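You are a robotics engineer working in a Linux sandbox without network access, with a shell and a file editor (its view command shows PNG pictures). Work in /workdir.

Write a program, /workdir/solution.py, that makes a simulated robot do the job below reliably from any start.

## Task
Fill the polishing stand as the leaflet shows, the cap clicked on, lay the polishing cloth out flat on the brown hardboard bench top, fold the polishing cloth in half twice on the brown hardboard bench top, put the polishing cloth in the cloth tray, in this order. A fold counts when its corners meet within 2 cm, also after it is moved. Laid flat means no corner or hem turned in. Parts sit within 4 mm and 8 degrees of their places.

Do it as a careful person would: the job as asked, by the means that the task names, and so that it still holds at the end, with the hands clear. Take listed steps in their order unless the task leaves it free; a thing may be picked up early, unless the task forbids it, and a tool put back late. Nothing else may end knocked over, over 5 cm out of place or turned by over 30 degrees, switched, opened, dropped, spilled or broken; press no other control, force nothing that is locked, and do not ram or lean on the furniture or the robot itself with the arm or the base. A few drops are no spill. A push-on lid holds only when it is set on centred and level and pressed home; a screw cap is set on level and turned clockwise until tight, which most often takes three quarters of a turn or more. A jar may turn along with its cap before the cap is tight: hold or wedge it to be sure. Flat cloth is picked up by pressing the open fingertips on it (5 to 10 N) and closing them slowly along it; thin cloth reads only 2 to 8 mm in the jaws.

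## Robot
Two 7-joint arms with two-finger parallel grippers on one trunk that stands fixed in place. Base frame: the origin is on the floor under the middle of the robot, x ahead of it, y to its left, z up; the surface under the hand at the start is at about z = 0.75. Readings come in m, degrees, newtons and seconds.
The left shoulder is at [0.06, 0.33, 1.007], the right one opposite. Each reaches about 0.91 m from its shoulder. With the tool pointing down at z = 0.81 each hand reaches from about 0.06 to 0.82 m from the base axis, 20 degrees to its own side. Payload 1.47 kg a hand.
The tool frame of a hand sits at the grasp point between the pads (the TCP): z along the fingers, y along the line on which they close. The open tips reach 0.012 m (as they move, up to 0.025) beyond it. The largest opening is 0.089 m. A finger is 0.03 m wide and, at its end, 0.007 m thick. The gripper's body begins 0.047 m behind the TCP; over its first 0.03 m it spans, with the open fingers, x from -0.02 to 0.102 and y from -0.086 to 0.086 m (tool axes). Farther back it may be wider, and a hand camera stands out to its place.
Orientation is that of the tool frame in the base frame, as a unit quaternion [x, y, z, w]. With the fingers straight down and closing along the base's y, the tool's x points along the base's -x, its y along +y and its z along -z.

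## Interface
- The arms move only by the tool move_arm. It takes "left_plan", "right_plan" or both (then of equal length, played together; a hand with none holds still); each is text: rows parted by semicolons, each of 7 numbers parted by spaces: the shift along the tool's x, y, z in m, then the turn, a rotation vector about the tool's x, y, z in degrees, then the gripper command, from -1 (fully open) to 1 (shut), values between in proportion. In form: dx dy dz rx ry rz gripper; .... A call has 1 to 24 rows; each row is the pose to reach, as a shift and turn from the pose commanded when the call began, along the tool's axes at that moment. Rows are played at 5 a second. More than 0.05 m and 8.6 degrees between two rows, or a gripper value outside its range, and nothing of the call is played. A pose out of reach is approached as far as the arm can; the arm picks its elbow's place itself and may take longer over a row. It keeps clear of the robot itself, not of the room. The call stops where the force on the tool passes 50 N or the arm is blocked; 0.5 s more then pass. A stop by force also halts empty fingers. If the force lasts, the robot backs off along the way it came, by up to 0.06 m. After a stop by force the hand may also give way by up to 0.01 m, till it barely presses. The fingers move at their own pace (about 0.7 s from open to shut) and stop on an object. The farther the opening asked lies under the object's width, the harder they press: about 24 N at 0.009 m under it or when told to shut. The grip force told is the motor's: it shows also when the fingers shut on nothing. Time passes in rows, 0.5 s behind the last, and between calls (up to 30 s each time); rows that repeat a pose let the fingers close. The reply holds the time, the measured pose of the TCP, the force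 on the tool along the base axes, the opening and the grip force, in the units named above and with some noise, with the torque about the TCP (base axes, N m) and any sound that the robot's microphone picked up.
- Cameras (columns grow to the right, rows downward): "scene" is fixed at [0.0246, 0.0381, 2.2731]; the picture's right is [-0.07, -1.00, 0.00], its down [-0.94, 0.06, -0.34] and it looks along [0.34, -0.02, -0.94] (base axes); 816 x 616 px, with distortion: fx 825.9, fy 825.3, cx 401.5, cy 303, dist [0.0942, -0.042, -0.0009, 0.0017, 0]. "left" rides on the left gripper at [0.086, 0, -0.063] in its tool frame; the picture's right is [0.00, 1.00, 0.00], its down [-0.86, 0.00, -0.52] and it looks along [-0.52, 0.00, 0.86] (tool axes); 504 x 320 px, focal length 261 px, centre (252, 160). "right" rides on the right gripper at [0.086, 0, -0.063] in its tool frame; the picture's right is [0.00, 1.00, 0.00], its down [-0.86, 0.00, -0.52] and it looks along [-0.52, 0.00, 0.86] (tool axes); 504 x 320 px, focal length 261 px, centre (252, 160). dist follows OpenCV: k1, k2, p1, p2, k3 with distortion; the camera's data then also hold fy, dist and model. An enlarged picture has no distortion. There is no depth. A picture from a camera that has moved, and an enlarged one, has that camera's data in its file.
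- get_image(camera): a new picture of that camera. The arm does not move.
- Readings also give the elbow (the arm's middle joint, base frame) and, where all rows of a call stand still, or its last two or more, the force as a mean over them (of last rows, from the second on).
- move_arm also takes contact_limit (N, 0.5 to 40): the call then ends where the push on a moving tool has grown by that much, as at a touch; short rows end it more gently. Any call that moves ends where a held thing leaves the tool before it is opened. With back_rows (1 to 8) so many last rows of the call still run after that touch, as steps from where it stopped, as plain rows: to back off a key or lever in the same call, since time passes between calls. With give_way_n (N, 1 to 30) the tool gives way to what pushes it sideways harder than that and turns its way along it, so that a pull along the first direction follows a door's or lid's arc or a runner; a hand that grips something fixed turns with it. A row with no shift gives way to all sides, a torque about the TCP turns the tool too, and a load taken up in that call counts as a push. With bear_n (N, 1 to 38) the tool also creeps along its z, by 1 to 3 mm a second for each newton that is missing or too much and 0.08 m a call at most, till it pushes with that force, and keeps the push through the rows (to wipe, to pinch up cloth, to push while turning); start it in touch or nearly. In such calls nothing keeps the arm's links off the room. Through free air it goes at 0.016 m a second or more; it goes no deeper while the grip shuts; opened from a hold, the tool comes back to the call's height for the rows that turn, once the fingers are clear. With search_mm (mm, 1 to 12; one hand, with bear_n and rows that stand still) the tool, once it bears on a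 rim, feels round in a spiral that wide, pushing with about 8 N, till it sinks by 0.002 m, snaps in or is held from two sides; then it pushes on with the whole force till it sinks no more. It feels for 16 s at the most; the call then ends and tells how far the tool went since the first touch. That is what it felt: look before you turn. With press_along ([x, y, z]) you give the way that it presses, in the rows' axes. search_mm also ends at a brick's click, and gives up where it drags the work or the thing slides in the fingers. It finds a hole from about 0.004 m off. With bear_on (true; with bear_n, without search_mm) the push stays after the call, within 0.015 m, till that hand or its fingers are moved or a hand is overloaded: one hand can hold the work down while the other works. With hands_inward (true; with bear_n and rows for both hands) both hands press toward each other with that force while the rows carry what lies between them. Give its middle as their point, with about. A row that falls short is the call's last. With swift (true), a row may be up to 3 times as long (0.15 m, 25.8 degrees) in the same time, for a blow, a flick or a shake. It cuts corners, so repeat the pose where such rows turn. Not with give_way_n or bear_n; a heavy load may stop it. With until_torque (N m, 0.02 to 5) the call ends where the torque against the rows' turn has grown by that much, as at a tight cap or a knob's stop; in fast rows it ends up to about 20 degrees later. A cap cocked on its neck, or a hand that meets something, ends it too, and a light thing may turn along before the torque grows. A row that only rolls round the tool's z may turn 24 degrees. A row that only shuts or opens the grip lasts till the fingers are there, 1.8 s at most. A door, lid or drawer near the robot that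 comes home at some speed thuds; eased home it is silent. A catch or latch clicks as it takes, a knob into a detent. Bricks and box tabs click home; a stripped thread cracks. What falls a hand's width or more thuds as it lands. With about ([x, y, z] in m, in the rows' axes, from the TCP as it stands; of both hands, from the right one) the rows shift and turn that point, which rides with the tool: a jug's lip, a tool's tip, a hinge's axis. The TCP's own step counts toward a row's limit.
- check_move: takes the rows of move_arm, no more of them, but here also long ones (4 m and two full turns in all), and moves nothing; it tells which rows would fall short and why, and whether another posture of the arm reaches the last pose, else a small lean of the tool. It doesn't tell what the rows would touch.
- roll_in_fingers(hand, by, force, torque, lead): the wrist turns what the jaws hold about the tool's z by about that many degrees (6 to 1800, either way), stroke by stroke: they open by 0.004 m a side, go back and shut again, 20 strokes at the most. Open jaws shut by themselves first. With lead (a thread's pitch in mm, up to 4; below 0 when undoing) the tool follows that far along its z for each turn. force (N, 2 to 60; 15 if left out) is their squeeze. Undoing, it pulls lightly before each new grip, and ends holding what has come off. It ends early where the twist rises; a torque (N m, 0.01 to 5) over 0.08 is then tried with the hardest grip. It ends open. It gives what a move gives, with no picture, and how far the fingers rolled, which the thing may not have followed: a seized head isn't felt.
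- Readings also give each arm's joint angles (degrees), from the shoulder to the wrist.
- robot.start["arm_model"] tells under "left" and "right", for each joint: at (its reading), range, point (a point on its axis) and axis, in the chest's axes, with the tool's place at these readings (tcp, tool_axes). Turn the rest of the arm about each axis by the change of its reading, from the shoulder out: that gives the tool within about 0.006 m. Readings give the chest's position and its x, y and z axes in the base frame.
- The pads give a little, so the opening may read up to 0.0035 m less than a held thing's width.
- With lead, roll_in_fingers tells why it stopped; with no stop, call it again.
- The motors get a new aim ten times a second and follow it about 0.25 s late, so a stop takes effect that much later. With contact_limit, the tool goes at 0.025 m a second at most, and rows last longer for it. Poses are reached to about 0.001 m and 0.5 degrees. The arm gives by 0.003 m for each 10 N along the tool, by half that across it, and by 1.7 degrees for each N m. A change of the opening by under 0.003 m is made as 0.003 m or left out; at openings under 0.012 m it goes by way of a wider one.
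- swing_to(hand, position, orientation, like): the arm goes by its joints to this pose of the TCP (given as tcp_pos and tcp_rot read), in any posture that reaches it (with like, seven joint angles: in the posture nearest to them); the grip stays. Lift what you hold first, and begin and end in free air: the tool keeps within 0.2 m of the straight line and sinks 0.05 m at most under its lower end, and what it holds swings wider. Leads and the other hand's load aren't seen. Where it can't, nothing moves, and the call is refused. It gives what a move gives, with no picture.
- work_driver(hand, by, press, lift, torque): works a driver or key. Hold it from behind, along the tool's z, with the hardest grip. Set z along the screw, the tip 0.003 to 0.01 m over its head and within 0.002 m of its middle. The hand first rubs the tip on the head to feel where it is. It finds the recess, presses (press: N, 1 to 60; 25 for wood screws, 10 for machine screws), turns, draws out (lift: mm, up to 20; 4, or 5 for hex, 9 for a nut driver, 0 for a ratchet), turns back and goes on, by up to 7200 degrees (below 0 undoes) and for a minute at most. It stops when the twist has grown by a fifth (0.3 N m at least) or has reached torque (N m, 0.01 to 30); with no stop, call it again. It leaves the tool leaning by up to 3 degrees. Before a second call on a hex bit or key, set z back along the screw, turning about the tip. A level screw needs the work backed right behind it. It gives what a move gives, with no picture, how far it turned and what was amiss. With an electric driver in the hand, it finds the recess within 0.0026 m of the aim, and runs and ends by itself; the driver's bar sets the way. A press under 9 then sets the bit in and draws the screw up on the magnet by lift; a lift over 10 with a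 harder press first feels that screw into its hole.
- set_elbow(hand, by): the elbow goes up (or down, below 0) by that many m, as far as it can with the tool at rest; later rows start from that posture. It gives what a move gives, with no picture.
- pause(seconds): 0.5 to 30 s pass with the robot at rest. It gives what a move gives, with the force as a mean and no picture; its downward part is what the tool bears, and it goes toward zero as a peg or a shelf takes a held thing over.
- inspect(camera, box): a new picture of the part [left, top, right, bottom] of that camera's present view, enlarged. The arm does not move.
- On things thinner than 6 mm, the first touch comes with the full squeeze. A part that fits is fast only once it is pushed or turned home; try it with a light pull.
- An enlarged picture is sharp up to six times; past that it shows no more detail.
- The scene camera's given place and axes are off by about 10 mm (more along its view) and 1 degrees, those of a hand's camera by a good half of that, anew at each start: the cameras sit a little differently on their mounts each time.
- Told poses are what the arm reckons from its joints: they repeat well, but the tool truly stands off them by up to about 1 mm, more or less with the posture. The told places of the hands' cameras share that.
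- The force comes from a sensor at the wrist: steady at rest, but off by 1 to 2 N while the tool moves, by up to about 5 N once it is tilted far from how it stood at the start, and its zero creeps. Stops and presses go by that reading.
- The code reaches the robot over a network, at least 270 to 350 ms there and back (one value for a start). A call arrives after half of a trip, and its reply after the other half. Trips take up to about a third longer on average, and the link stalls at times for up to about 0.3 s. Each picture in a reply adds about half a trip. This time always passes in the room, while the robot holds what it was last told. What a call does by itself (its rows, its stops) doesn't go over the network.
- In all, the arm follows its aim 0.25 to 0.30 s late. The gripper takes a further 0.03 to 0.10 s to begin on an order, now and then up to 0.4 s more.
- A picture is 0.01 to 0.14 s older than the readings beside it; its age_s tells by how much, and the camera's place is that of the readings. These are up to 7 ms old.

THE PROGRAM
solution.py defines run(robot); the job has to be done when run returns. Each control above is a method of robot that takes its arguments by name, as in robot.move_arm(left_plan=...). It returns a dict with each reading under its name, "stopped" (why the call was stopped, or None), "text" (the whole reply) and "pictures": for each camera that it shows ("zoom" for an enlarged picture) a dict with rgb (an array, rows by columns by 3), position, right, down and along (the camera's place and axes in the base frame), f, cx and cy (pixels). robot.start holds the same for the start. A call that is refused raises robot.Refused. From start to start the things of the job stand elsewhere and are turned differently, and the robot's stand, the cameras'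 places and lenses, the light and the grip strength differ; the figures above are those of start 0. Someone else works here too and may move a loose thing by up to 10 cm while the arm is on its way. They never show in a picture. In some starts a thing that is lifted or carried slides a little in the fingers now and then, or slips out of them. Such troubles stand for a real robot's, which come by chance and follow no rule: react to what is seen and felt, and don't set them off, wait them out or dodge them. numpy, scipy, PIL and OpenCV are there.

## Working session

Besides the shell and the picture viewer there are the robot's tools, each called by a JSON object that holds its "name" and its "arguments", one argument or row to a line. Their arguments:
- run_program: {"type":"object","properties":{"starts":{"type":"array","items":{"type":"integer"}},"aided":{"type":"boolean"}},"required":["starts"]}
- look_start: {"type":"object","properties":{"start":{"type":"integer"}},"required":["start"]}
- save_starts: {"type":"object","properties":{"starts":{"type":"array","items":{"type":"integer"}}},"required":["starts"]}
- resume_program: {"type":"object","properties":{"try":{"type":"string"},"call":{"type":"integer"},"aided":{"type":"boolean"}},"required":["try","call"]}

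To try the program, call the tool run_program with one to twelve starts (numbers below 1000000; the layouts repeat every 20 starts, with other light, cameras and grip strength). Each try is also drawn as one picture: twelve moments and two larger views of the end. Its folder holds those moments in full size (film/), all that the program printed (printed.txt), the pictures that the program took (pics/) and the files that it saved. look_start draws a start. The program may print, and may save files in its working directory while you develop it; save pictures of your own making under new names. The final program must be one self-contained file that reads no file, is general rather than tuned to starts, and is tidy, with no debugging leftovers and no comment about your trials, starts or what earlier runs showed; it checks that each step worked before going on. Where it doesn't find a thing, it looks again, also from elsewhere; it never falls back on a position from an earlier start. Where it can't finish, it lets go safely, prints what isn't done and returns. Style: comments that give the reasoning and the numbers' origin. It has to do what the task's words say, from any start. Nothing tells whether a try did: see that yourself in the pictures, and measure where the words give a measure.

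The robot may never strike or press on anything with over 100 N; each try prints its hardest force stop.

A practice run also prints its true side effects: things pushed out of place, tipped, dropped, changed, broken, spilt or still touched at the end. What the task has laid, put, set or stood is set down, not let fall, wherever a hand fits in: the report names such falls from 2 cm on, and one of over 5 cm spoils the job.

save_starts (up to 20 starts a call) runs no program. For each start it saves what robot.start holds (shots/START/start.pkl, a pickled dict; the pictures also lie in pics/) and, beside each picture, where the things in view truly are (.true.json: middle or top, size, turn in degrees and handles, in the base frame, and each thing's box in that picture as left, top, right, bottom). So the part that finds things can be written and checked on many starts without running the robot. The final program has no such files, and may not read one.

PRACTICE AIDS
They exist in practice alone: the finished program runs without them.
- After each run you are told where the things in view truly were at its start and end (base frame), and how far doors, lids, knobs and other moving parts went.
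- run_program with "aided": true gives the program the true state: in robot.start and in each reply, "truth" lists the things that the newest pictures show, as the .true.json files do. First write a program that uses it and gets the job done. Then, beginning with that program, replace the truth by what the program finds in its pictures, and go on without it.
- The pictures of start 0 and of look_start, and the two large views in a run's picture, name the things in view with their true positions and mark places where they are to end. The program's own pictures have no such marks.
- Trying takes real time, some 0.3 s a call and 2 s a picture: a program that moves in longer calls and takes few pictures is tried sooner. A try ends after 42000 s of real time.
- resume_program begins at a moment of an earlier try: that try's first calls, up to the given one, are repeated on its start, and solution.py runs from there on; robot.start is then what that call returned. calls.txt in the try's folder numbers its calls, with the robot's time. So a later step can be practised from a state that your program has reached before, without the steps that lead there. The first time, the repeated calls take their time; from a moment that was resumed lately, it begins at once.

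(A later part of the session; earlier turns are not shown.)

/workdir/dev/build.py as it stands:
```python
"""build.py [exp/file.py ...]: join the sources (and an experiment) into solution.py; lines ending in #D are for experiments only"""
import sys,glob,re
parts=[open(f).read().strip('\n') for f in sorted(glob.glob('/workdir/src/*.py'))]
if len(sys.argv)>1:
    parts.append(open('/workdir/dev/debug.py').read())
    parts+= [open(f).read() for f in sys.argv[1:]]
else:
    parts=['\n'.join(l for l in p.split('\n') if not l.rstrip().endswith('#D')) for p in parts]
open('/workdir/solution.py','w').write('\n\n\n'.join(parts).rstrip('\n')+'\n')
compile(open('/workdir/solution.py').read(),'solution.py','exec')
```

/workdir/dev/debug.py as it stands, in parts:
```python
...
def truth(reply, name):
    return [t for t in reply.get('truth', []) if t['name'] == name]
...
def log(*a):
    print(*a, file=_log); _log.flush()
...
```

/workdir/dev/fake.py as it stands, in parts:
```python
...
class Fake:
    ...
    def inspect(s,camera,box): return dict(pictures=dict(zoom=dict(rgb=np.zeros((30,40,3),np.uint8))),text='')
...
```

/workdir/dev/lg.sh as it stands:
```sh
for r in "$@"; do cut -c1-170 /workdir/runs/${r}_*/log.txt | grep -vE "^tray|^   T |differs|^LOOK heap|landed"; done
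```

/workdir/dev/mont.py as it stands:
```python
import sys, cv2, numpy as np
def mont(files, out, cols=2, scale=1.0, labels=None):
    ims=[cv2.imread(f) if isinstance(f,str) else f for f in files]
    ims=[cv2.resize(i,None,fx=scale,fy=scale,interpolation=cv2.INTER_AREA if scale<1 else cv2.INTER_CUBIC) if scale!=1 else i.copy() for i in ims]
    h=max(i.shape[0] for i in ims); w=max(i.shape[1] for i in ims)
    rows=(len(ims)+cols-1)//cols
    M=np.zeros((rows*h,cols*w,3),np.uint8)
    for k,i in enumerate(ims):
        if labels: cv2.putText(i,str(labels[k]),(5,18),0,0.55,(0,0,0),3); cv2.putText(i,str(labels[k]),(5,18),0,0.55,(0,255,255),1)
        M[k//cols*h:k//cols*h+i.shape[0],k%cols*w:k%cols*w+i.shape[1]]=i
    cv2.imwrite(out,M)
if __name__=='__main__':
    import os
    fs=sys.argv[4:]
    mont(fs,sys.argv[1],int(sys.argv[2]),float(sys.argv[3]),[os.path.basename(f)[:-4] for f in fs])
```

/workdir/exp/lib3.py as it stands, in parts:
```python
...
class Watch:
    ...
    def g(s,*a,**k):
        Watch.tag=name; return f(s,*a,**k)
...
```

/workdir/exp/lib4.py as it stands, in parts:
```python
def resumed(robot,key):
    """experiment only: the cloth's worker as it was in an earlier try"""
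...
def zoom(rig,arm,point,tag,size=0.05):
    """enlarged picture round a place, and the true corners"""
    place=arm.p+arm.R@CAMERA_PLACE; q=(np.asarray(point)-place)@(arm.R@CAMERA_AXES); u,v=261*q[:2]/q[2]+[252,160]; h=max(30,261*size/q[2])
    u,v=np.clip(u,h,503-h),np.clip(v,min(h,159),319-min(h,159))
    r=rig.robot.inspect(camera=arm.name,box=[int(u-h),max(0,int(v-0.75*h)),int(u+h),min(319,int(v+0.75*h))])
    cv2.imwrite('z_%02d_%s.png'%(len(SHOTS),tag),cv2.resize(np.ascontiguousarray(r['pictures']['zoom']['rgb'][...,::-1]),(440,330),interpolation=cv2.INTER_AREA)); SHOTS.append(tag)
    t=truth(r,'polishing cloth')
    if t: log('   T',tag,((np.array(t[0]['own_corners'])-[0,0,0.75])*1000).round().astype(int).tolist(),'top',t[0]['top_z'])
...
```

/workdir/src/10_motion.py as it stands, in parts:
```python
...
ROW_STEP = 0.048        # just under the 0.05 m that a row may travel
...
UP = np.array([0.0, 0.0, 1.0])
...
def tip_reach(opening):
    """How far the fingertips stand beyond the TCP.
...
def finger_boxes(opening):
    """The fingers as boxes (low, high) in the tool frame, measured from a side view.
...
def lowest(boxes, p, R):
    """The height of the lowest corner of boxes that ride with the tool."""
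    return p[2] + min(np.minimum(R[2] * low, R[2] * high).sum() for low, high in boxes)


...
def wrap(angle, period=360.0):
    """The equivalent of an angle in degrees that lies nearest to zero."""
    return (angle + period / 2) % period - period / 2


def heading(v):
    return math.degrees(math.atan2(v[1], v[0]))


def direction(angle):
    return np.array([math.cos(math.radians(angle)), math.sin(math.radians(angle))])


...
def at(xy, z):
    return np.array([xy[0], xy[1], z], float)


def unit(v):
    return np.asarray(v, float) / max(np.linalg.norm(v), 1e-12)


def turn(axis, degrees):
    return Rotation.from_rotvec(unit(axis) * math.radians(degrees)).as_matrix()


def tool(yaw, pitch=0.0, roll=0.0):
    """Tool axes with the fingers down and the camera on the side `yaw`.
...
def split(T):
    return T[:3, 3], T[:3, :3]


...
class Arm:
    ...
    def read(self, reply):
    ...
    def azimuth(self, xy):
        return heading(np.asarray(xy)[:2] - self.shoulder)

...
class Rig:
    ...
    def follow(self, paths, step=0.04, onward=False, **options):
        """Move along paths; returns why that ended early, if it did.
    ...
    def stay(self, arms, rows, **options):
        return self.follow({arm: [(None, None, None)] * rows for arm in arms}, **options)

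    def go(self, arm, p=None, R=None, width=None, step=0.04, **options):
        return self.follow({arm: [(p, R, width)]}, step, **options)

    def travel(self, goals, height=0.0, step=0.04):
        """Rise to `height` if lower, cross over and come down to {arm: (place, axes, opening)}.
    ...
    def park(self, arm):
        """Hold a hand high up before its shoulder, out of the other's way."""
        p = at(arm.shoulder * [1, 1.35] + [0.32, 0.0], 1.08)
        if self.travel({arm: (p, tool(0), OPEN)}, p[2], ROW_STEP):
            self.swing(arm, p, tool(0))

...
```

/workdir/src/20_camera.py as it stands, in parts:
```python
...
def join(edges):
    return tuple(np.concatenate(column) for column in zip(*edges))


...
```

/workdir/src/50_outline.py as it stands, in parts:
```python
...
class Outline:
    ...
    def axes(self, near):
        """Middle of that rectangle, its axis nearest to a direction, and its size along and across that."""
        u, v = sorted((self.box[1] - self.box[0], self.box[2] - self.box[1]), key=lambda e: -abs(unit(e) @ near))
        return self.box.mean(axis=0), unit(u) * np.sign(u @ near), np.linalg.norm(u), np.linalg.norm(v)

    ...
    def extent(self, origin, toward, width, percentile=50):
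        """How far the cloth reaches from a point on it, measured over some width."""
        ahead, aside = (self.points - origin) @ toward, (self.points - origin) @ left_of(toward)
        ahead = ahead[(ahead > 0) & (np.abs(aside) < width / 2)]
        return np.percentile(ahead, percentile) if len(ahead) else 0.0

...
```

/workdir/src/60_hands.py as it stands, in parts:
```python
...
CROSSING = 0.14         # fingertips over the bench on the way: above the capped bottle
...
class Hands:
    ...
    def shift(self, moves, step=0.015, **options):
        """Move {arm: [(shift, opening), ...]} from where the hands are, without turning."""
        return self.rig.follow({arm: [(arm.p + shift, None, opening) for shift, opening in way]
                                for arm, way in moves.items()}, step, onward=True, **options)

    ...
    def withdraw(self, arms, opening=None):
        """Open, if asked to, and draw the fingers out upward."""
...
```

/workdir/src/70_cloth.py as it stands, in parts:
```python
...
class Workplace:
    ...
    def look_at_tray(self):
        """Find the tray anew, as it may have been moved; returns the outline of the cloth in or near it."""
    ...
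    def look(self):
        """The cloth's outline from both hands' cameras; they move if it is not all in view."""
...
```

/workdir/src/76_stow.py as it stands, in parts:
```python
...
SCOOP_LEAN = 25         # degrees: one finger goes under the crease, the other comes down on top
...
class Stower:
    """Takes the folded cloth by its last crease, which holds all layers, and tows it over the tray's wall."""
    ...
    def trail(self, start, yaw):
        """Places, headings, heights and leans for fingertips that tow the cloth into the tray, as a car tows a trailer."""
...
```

View /tmp/m.png

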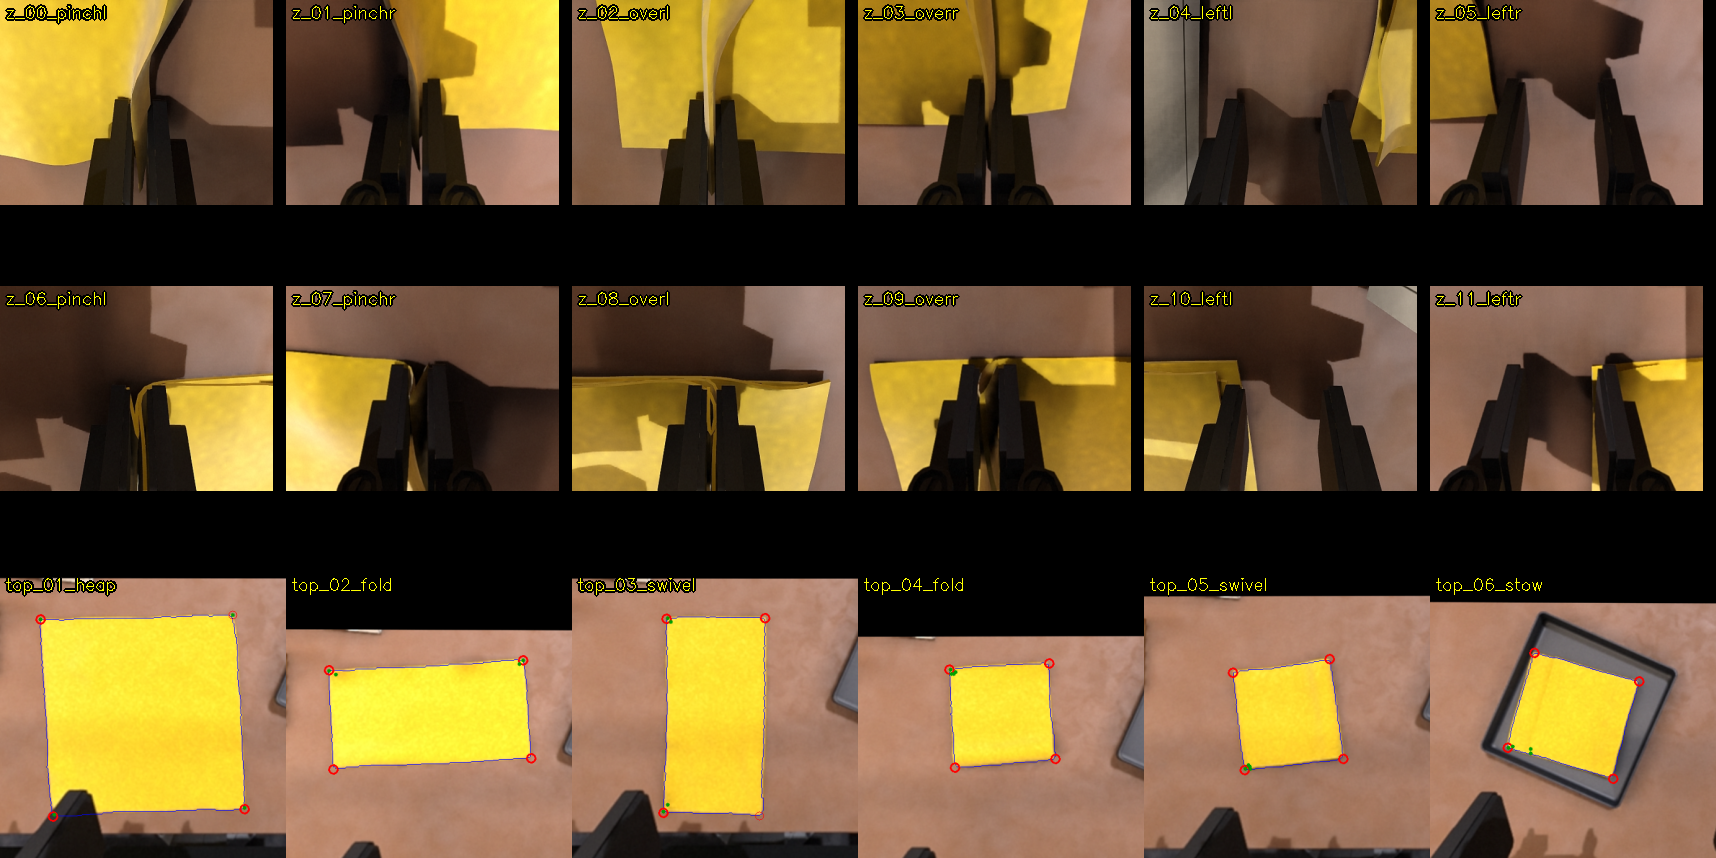

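```bash
cd /workdir; sed -n 328,336p runs/051_start2/calls.txt; cat > exp/k3.py <<'E'
def pop_variant():
    L=open('/workdir/dev/queue.txt').read().strip().split('\n'); open('/workdir/dev/queue.txt','w').write('\n'.join(L[1:])+'\n'); log('VARIANT',L[0]); return eval('dict(%s)'%L[0])
def side_zoom(rig,point,tag,size=0.06):
    zoom(rig,rig.right,point,tag,size)
def spread_of(rig,tag):
    r=rig.robot.inspect(camera='scene',box=[300,150,620,400]); t=truth(r,'polishing cloth')
    if t:
        C=np.array(t[0]['own_corners']); log('   G',tag,np.round(1000*np.sort(spatial.distance.pdist(C))),((C-[0,0,0.75])*1000).round().astype(int).tolist(),'w %.1f'%(1000*rig.right.width))
def stow(st,o,crease,g):
    rig,arm,hands,c=st.rig,st.arm,st.hands,st.place; z=c.z
    middle,out,_,_=o.axes(crease); edge=middle+out*o.extent(middle,out,0.03,100); yaw=heading(out)
    def show(tag):
        if g('spy',1): zoom(rig,arm,arm.tip+0.004*UP,tag,0.05)
        spread_of(rig,tag)
    lean,opening=g('lean',25),g('opening',0.05); global SCOOP_LEAN; SCOOP_LEAN=lean
    spin=min((90,-90),key=lambda s:abs(wrap(yaw+s-arm.azimuth(edge))))
    def pose(xy,h,w=opening,l=lean): return *st.pose(xy,yaw,h,l,spin,w),w
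    rig.park(c.left)
    if g('mode','scoop')=='scoop':
        before,under=edge+0.008*out,edge-g('deep',0.012)*out
        rig.travel({arm:pose(before,0.06)},z+CROSSING,ROW_STEP); rig.go(arm,*pose(before,0.008),step=0.01); rig.go(arm,*pose(before,-0.004),step=0.002,contact_limit=2)
        h=arm.p[2]-pose(before,0)[0][2]+0.0006; show('down')
        rig.follow({arm:[pose(before,h),pose(under,h)]},0.008,onward=True); show('under')
        rig.follow({arm:[pose(under,h,w) for w in np.linspace(opening,0.01,7)[1:]]+[(*pose(under,h,0.008)[:2],0.0)]*2},onward=True); show('shut')
        start=under
    else:
        # the inner finger pins all layers; the outer one comes from beyond the crease
        thick=g('thick',0.008); roll=math.degrees(math.asin(thick/(opening+0.007))); pin=edge-out*(opening-g('gap',0.004))
        def pinned(w,l,h):
            R=turn(at(direction(yaw+90),0),l)@tool(yaw+spin); inner=-R[:,1]*np.sign(R[:2,1]@out)
            return at(pin,z+h)-inner*w/2-tip_reach(w)*R[:,2],R,w
        rig.travel({arm:pinned(opening,roll,0.06)},z+CROSSING,ROW_STEP); rig.go(arm,*pinned(opening,roll,thick+0.012),step=0.01)
        rig.stay([arm],8,onward=True,bear_n=g('press',7)); log('   F',arm.force,'h %.1f'%(1000*(lowest(finger_boxes(arm.width),arm.p,arm.R)-z))); show('down')
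        h=thick+arm.p[2]-pinned(opening,roll,thick)[0][2]; ws=np.linspace(opening,0.008,9)[1:]
        rows=[pinned(w,min(lean,math.degrees(math.asin(min(1,thick/(w+0.007))))) if g('follow',1) else roll,h) for w in ws]
        rows+=[(*rows[-1][:2],0.0)]*2
        k=g('half',4); rig.follow({arm:rows[:k]},onward=True); show('half'); rig.follow({arm:rows[k:]},onward=True); log('   F',arm.force); show('shut')
        start=pin+0.008*out
    if g('only',0): return
    way=st.trail(start,yaw); rows=[(*st.pose(*p,spin,0.006),0.0) for p in way]; n=len(rows)
    for a,b,tag in((0,n//3,'tow1'),(n//3,2*n//3,'tow2'),(2*n//3,n,'tow3')):
        rig.follow({arm:rows[a:b]},0.012,onward=True); show(tag)
    hands.shift({arm:[(at(0.008*direction(heading(-arm.R[:,2])),0),0.022)]*2},0.005); show('open')
    hands.withdraw([arm]); spread_of(rig,'end')
def run(robot):
    import traceback
    try:
        v=pop_variant(); g=v.get; globals().update(g('set',{}))
        c=resumed(robot,g('key','018_2')); rig=c.rig; st=Stower(c)
        o=c.look(); stow(st,o,unit(c.tray.T[:2,3]-c.site),g)
        if not g('only',0): Watch.tag='stow'; c.look_at_tray()
    except Exception: log(traceback.format_exc())
E
python3 dev/build.py exp/lib3.py exp/lib4.py exp/k3.py
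cat > dev/queue.txt <<'E'
mode='scoop'
mode='pin',opening=0.028,lean=35
mode='pin',opening=0.05,lean=25
mode='scoop',opening=0.03,lean=45,only=1
E
```

```text
328 696.0 s move_arm
329 700.4 s move_arm
330 700.8 s get_image
331 701.3 s get_image
332 704.3 s move_arm
333 707.2 s move_arm
334 708.2 s move_arm
335 708.6 s get_image
336 710.9 s move_arm
```

{"name": "resume_program", "arguments": {
  "try": "051_start2",
  "call": 331,
  "aided": true
}}

```text
start 2: the program ran to its end; ended at 751 s after 35 calls; force stops 0; side effects: none; picture: runs/053_start2/film.png
truly, at the start (base frame, m): compound bar middle [0.384, 0.306, 0.78], turned 156.0 degrees; compound bar middle [0.293, 0.133, 0.78], turned -13.0 degrees; compound bar middle [0.417, 0.435, 0.78], turned -173.0 degrees; compound bar middle [0.439, 0.339, 0.78], turned 47.0 degrees; felt wheel middle [0.284, 0.351, 0.76], turned 2.0 degrees; felt wheel middle [0.262, 0.441, 0.76], turned 70.0 degrees; felt wheel middle [0.357, 0.238, 0.76], turned 174.0 degrees; felt wheel middle [0.421, 0.231, 0.76], turned 72.0 degrees; alloy polish middle [0.274, 0.597, 0.795], turned 76.0 degrees; polish cap middle [0.362, 0.391, 0.758], turned -22.0 degrees; polishing cloth middle [0.411, 0.026, 0.769], its own corners [[0.511, 0.065, 0.751], [0.498, -0.041, 0.751], [0.397, -0.094, 0.751], [0.267, 0.09, 0.751]], 34% lying open; brown hardboard bench top top [0.6, 0.06, 0.75], turned -90.0 degrees; polish tray top [0.493, -0.309, 0.754], turned -114.0 degrees; cloth tray middle [0.493, -0.309, 0.765], turned -114.0 degrees; polishing stand middle [0.535, 0.395, 0.769], turned -90.0 degrees; leaflet middle [0.741, 0.331, 0.883], turned -96.0 degrees
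truly, at the end (base frame, m): compound bar middle [0.572, 0.489, 0.788], turned 178.0 degrees; compound bar middle [0.571, 0.446, 0.788], turned 179.0 degrees; compound bar middle [0.57, 0.404, 0.788], turned -92.0 degrees; compound bar middle [0.569, 0.363, 0.788], turned 179.0 degrees; felt wheel middle [0.505, 0.482, 0.768], turned 10.0 degrees; felt wheel middle [0.5, 0.319, 0.768], turned 88.0 degrees; felt wheel middle [0.505, 0.428, 0.768], turned -173.0 degrees; felt wheel middle [0.503, 0.374, 0.768], turned 127.0 degrees; alloy polish middle [0.565, 0.313, 0.803], turned -35.0 degrees; polish cap middle [0.565, 0.313, 0.844], turned -35.0 degrees; polishing cloth middle [0.488, -0.297, 0.758], its own corners [[0.427, -0.23, 0.761], [0.44, -0.197, 0.755], [0.438, -0.19, 0.756], [0.435, -0.226, 0.759]], 30% lying open; brown hardboard bench top top [0.6, 0.06, 0.75], turned -90.0 degrees; polish tray top [0.493, -0.309, 0.754], turned -114.0 degrees; cloth tray middle [0.493, -0.309, 0.765], turned -114.0 degrees; polishing stand middle [0.538, 0.399, 0.769], turned -92.0 degrees; leaflet middle [0.741, 0.331, 0.883], turned -96.0 degrees
```

{"name": "resume_program", "arguments": {
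  "try": "051_start2",
  "call": 331,
  "aided": true
}}

```text
start 2: the program ran to its end; ended at 752 s after 35 calls; force stops 0; side effects: none; picture: runs/054_start2/film.png
truly, at the start (base frame, m): compound bar middle [0.384, 0.306, 0.78], turned 156.0 degrees; compound bar middle [0.293, 0.133, 0.78], turned -13.0 degrees; compound bar middle [0.417, 0.435, 0.78], turned -173.0 degrees; compound bar middle [0.439, 0.339, 0.78], turned 47.0 degrees; felt wheel middle [0.284, 0.351, 0.76], turned 2.0 degrees; felt wheel middle [0.262, 0.441, 0.76], turned 70.0 degrees; felt wheel middle [0.357, 0.238, 0.76], turned 174.0 degrees; felt wheel middle [0.421, 0.231, 0.76], turned 72.0 degrees; alloy polish middle [0.274, 0.597, 0.795], turned 76.0 degrees; polish cap middle [0.362, 0.391, 0.758], turned -22.0 degrees; polishing cloth middle [0.411, 0.026, 0.769], its own corners [[0.511, 0.065, 0.751], [0.498, -0.041, 0.751], [0.397, -0.094, 0.751], [0.267, 0.09, 0.751]], 34% lying open; brown hardboard bench top top [0.6, 0.06, 0.75], turned -90.0 degrees; polish tray top [0.493, -0.309, 0.754], turned -114.0 degrees; cloth tray middle [0.493, -0.309, 0.765], turned -114.0 degrees; polishing stand middle [0.535, 0.395, 0.769], turned -90.0 degrees; leaflet middle [0.741, 0.331, 0.883], turned -96.0 degrees
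truly, at the end (base frame, m): compound bar middle [0.572, 0.489, 0.788], turned 178.0 degrees; compound bar middle [0.571, 0.446, 0.788], turned 179.0 degrees; compound bar middle [0.57, 0.404, 0.788], turned -92.0 degrees; compound bar middle [0.569, 0.363, 0.788], turned 179.0 degrees; felt wheel middle [0.505, 0.482, 0.768], turned 10.0 degrees; felt wheel middle [0.5, 0.319, 0.768], turned 88.0 degrees; felt wheel middle [0.505, 0.428, 0.768], turned -173.0 degrees; felt wheel middle [0.503, 0.374, 0.768], turned 127.0 degrees; alloy polish middle [0.565, 0.313, 0.803], turned -35.0 degrees; polish cap middle [0.565, 0.313, 0.844], turned -35.0 degrees; polishing cloth middle [0.497, -0.29, 0.758], its own corners [[0.442, -0.225, 0.759], [0.462, -0.193, 0.755], [0.46, -0.187, 0.757], [0.465, -0.192, 0.758]], 29% lying open; brown hardboard bench top top [0.6, 0.06, 0.75], turned -90.0 degrees; polish tray top [0.493, -0.309, 0.754], turned -114.0 degrees; cloth tray middle [0.493, -0.309, 0.765], turned -114.0 degrees; polishing stand middle [0.538, 0.399, 0.769], turned -92.0 degrees; leaflet middle [0.741, 0.331, 0.883], turned -96.0 degrees
```

{"name": "resume_program", "arguments": {
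  "try": "051_start2",
  "call": 331,
  "aided": true
}}

```text
start 2: the program ran to its end; ended at 752 s after 34 calls; force stops 0; side effects: none; picture: runs/055_start2/film.png
truly, at the start (base frame, m): compound bar middle [0.384, 0.306, 0.78], turned 156.0 degrees; compound bar middle [0.293, 0.133, 0.78], turned -13.0 degrees; compound bar middle [0.417, 0.435, 0.78], turned -173.0 degrees; compound bar middle [0.439, 0.339, 0.78], turned 47.0 degrees; felt wheel middle [0.284, 0.351, 0.76], turned 2.0 degrees; felt wheel middle [0.262, 0.441, 0.76], turned 70.0 degrees; felt wheel middle [0.357, 0.238, 0.76], turned 174.0 degrees; felt wheel middle [0.421, 0.231, 0.76], turned 72.0 degrees; alloy polish middle [0.274, 0.597, 0.795], turned 76.0 degrees; polish cap middle [0.362, 0.391, 0.758], turned -22.0 degrees; polishing cloth middle [0.411, 0.026, 0.769], its own corners [[0.511, 0.065, 0.751], [0.498, -0.041, 0.751], [0.397, -0.094, 0.751], [0.267, 0.09, 0.751]], 34% lying open; brown hardboard bench top top [0.6, 0.06, 0.75], turned -90.0 degrees; polish tray top [0.493, -0.309, 0.754], turned -114.0 degrees; cloth tray middle [0.493, -0.309, 0.765], turned -114.0 degrees; polishing stand middle [0.535, 0.395, 0.769], turned -90.0 degrees; leaflet middle [0.741, 0.331, 0.883], turned -96.0 degrees
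truly, at the end (base frame, m): compound bar middle [0.572, 0.489, 0.788], turned 178.0 degrees; compound bar middle [0.571, 0.446, 0.788], turned 179.0 degrees; compound bar middle [0.57, 0.404, 0.788], turned -92.0 degrees; compound bar middle [0.569, 0.363, 0.788], turned 179.0 degrees; felt wheel middle [0.505, 0.482, 0.768], turned 10.0 degrees; felt wheel middle [0.5, 0.319, 0.768], turned 88.0 degrees; felt wheel middle [0.505, 0.428, 0.768], turned -173.0 degrees; felt wheel middle [0.503, 0.374, 0.768], turned 127.0 degrees; alloy polish middle [0.565, 0.313, 0.803], turned -35.0 degrees; polish cap middle [0.565, 0.313, 0.844], turned -35.0 degrees; polishing cloth middle [0.492, -0.307, 0.758], its own corners [[0.434, -0.236, 0.761], [0.451, -0.205, 0.755], [0.449, -0.199, 0.756], [0.445, -0.232, 0.759]], 29% lying open; brown hardboard bench top top [0.6, 0.06, 0.75], turned -90.0 degrees; polish tray top [0.493, -0.309, 0.754], turned -114.0 degrees; cloth tray middle [0.493, -0.309, 0.765], turned -114.0 degrees; polishing stand middle [0.538, 0.399, 0.769], turned -92.0 degrees; leaflet middle [0.741, 0.331, 0.883], turned -96.0 degrees
```

{"name": "resume_program", "arguments": {
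  "try": "051_start2",
  "call": 331,
  "aided": true
}}

```text
start 2: the program ran to its end; ended at 723 s after 16 calls; force stops 0; side effects: polish cloth is still touched; picture: runs/056_start2/film.png
truly, at the start (base frame, m): compound bar middle [0.384, 0.306, 0.78], turned 156.0 degrees; compound bar middle [0.293, 0.133, 0.78], turned -13.0 degrees; compound bar middle [0.417, 0.435, 0.78], turned -173.0 degrees; compound bar middle [0.439, 0.339, 0.78], turned 47.0 degrees; felt wheel middle [0.284, 0.351, 0.76], turned 2.0 degrees; felt wheel middle [0.262, 0.441, 0.76], turned 70.0 degrees; felt wheel middle [0.357, 0.238, 0.76], turned 174.0 degrees; felt wheel middle [0.421, 0.231, 0.76], turned 72.0 degrees; alloy polish middle [0.274, 0.597, 0.795], turned 76.0 degrees; polish cap middle [0.362, 0.391, 0.758], turned -22.0 degrees; polishing cloth middle [0.411, 0.026, 0.769], its own corners [[0.511, 0.065, 0.751], [0.498, -0.041, 0.751], [0.397, -0.094, 0.751], [0.267, 0.09, 0.751]], 34% lying open; brown hardboard bench top top [0.6, 0.06, 0.75], turned -90.0 degrees; polish tray top [0.493, -0.309, 0.754], turned -114.0 degrees; cloth tray middle [0.493, -0.309, 0.765], turned -114.0 degrees; polishing stand middle [0.535, 0.395, 0.769], turned -90.0 degrees; leaflet middle [0.741, 0.331, 0.883], turned -96.0 degrees
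truly, at the end (base frame, m): compound bar middle [0.572, 0.489, 0.788], turned 178.0 degrees; compound bar middle [0.571, 0.446, 0.788], turned 179.0 degrees; compound bar middle [0.57, 0.404, 0.788], turned -92.0 degrees; compound bar middle [0.569, 0.363, 0.788], turned 179.0 degrees; felt wheel middle [0.505, 0.482, 0.768], turned 10.0 degrees; felt wheel middle [0.5, 0.319, 0.768], turned 88.0 degrees; felt wheel middle [0.505, 0.428, 0.768], turned -173.0 degrees; felt wheel middle [0.503, 0.374, 0.768], turned 127.0 degrees; alloy polish middle [0.565, 0.313, 0.803], turned -35.0 degrees; polish cap middle [0.565, 0.313, 0.844], turned -35.0 degrees; polishing cloth middle [0.431, 0.059, 0.754], its own corners [[0.348, 0.109, 0.756], [0.35, 0.118, 0.751], [0.345, 0.124, 0.753], [0.353, 0.118, 0.754]], 26% lying open; brown hardboard bench top top [0.6, 0.06, 0.75], turned -90.0 degrees; cloth tray middle [0.493, -0.309, 0.765], turned -114.0 degrees; polishing stand middle [0.538, 0.399, 0.769], turned -92.0 degrees; leaflet middle [0.741, 0.331, 0.883], turned -96.0 degrees
```

```bash
cd /workdir; dev/lg.sh 053 054 055 056; python3 dev/mont.py /tmp/m.png 7 0.56 runs/05[3-6]_*/z_*.png
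```

```text
VARIANT mode='scoop'
  TRUE open 0.27 top 18 sides 8 8 8 8 diag 9 4 at [[-85, 60, 8], [-81, 61, 1], [-85, 68, 3], [-79, 63, 4]]
   G down [4. 8. 8. 8. 8. 9.] [[352, 114, 8], [356, 115, 1], [352, 122, 3], [358, 117, 4]] w 49.7
   G under [5. 8. 8. 8. 9. 9.] [[351, 117, 8], [355, 118, 1], [350, 125, 3], [357, 121, 4]] w 49.7
   G shut [ 8.  8. 15. 19. 22. 25.] [[354, 103, 7], [354, 121, 1], [349, 127, 2], [360, 108, 5]] w 5.2
   G tow1 [ 8.  9. 23. 26. 31. 33.] [[382, -33, 7], [376, -8, 1], [370, -3, 2], [389, -27, 5]] w 4.0
   G tow2 [ 8. 10. 24. 27. 31. 33.] [[430, -117, 7], [428, -91, 1], [423, -85, 2], [438, -112, 5]] w 4.0
   G tow3 [ 7. 11. 30. 36. 36. 41.] [[425, -229, 11], [440, -197, 5], [438, -190, 6], [435, -226, 9]] w 4.3
   G open [ 7. 10. 30. 35. 36. 41.] [[426, -229, 11], [440, -197, 5], [438, -190, 6], [435, -226, 9]] w 21.6
   G end [ 7.  9. 30. 36. 36. 42.] [[427, -230, 11], [440, -197, 5], [438, -190, 6], [435, -226, 9]] w 21.6
LOOK stow t=750 n=35 r=7 area 0.294 sides 162 177 160 180 diag 243 237 box 164 183 wav 2 whole True flat False flaws 1.4 0.9 0.8 1.1
  TRUE open 0.3 top 20 sides 36 7 36 9 diag 42 30 at [[-65, 63, 11], [-52, 96, 5], [-54, 103, 6], [-57, 67, 9]]
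  beyond tray 7.5
VARIANT mode='pin',opening=0.028,lean=35
  TRUE open 0.27 top 18 sides 8 8 8 8 diag 9 4 at [[-85, 60, 8], [-81, 61, 1], [-85, 68, 3], [-79, 63, 4]]
   F [-3.3 -3.1  7.9] h -0.4
   G down [4. 8. 8. 8. 8. 9.] [[352, 114, 8], [356, 115, 1], [352, 122, 3], [358, 117, 4]] w 28.1
   G half [ 4.  9.  9. 13. 15. 18.] [[351, 104, 6], [356, 115, 1], [351, 122, 3], [358, 117, 4]] w 16.7
   F [ 0.2 -0.9  5. ]
   G shut [ 5.  9.  9. 19. 21. 26.] [[355, 104, 8], [354, 122, 1], [349, 129, 3], [357, 125, 4]] w 3.2
   G tow1 [ 5.  8.  8. 24. 25. 30.] [[395, -20, 7], [386, 1, 1], [380, 6, 3], [388, 4, 4]] w 2.3
   G tow2 [ 5.  8.  9. 23. 24. 30.] [[443, -109, 6], [436, -88, 1], [431, -82, 3], [439, -85, 4]] w 2.3
   G tow3 [ 4.  6.  7. 39. 40. 42.] [[442, -226, 10], [462, -193, 5], [460, -188, 7], [465, -193, 8]] w 2.0
   G open [ 4.  7.  7. 38. 40. 42.] [[442, -225, 9], [462, -193, 5], [460, -187, 7], [465, -192, 8]] w 21.6
   G end [ 4.  7.  7. 38. 40. 42.] [[442, -225, 9], [462, -193, 5], [460, -187, 7], [465, -192, 8]] w 21.6
LOOK stow t=751 n=35 r=3 area 0.279 sides 157 158 160 179 diag 239 222 box 164 182 wav 5 whole True flat False flaws 1.2 1.2 1.0 1.0
  TRUE open 0.29 top 35 sides 38 7 7 40 diag 42 4 at [[-59, 67, 9], [-39, 99, 5], [-41, 105, 7], [-36, 100, 8]]
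  beyond tray -0.8
VARIANT mode='pin',opening=0.05,lean=25
  TRUE open 0.27 top 18 sides 8 8 8 8 diag 9 4 at [[-85, 60, 8], [-81, 61, 1], [-85, 68, 3], [-79, 63, 4]]
   F [-3.3 -2.1  7.4] h -0.4
   G down [4. 8. 8. 8. 8. 9.] [[352, 114, 8], [356, 115, 1], [352, 122, 3], [358, 117, 4]] w 50.4
   G half [4. 8. 8. 9. 9. 9.] [[351, 117, 8], [355, 118, 1], [350, 125, 3], [357, 120, 4]] w 25.6
   F [-1.   0.1  6.9]
   G shut [ 8. 10. 11. 14. 17. 21.] [[349, 120, 7], [348, 133, 1], [343, 139, 2], [356, 128, 4]] w 6.8
   G tow1 [ 8. 12. 20. 26. 28. 32.] [[391, -24, 5], [387, 1, 1], [381, 6, 2], [399, -15, 5]] w 4.9
   G tow2 [ 8. 14. 21. 28. 30. 36.] [[440, -122, 7], [441, -93, 1], [436, -87, 2], [449, -112, 5]] w 4.9
   G tow3 [ 6. 14. 28. 33. 37. 41.] [[433, -240, 10], [450, -208, 5], [448, -202, 6], [446, -235, 9]] w 5.2
   G open [ 6. 12. 28. 33. 36. 40.] [[434, -236, 11], [451, -205, 5], [449, -199, 6], [445, -232, 9]] w 22.0
   G end [ 6. 12. 28. 33. 36. 40.] [[434, -236, 11], [451, -205, 5], [449, -199, 6], [445, -232, 9]] w 22.0
LOOK stow t=751 n=34 r=3 area 0.283 sides 158 171 160 175 diag 239 230 box 164 178 wav 4 whole True flat False flaws 1.4 0.8 0.9 1.0
  TRUE open 0.29 top 24 sides 36 6 33 12 diag 40 28 at [[-63, 67, 11], [-46, 98, 5], [-48, 104, 6], [-52, 71, 9]]
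  beyond tray -8.1
VARIANT mode='scoop',opening=0.03,lean=45,only=1
  TRUE open 0.27 top 18 sides 8 8 8 8 diag 9 4 at [[-85, 60, 8], [-81, 61, 1], [-85, 68, 3], [-79, 63, 4]]
   G down [4. 8. 8. 8. 8. 9.] [[352, 114, 8], [356, 115, 1], [352, 122, 3], [358, 117, 4]] w 29.5
   G under [5. 8. 8. 9. 9. 9.] [[351, 116, 8], [355, 117, 1], [351, 124, 3], [358, 119, 4]] w 29.5
   G shut [ 4.  8. 10. 10. 10. 16.] [[348, 109, 6], [350, 118, 1], [345, 124, 3], [353, 118, 4]] w 2.3
```

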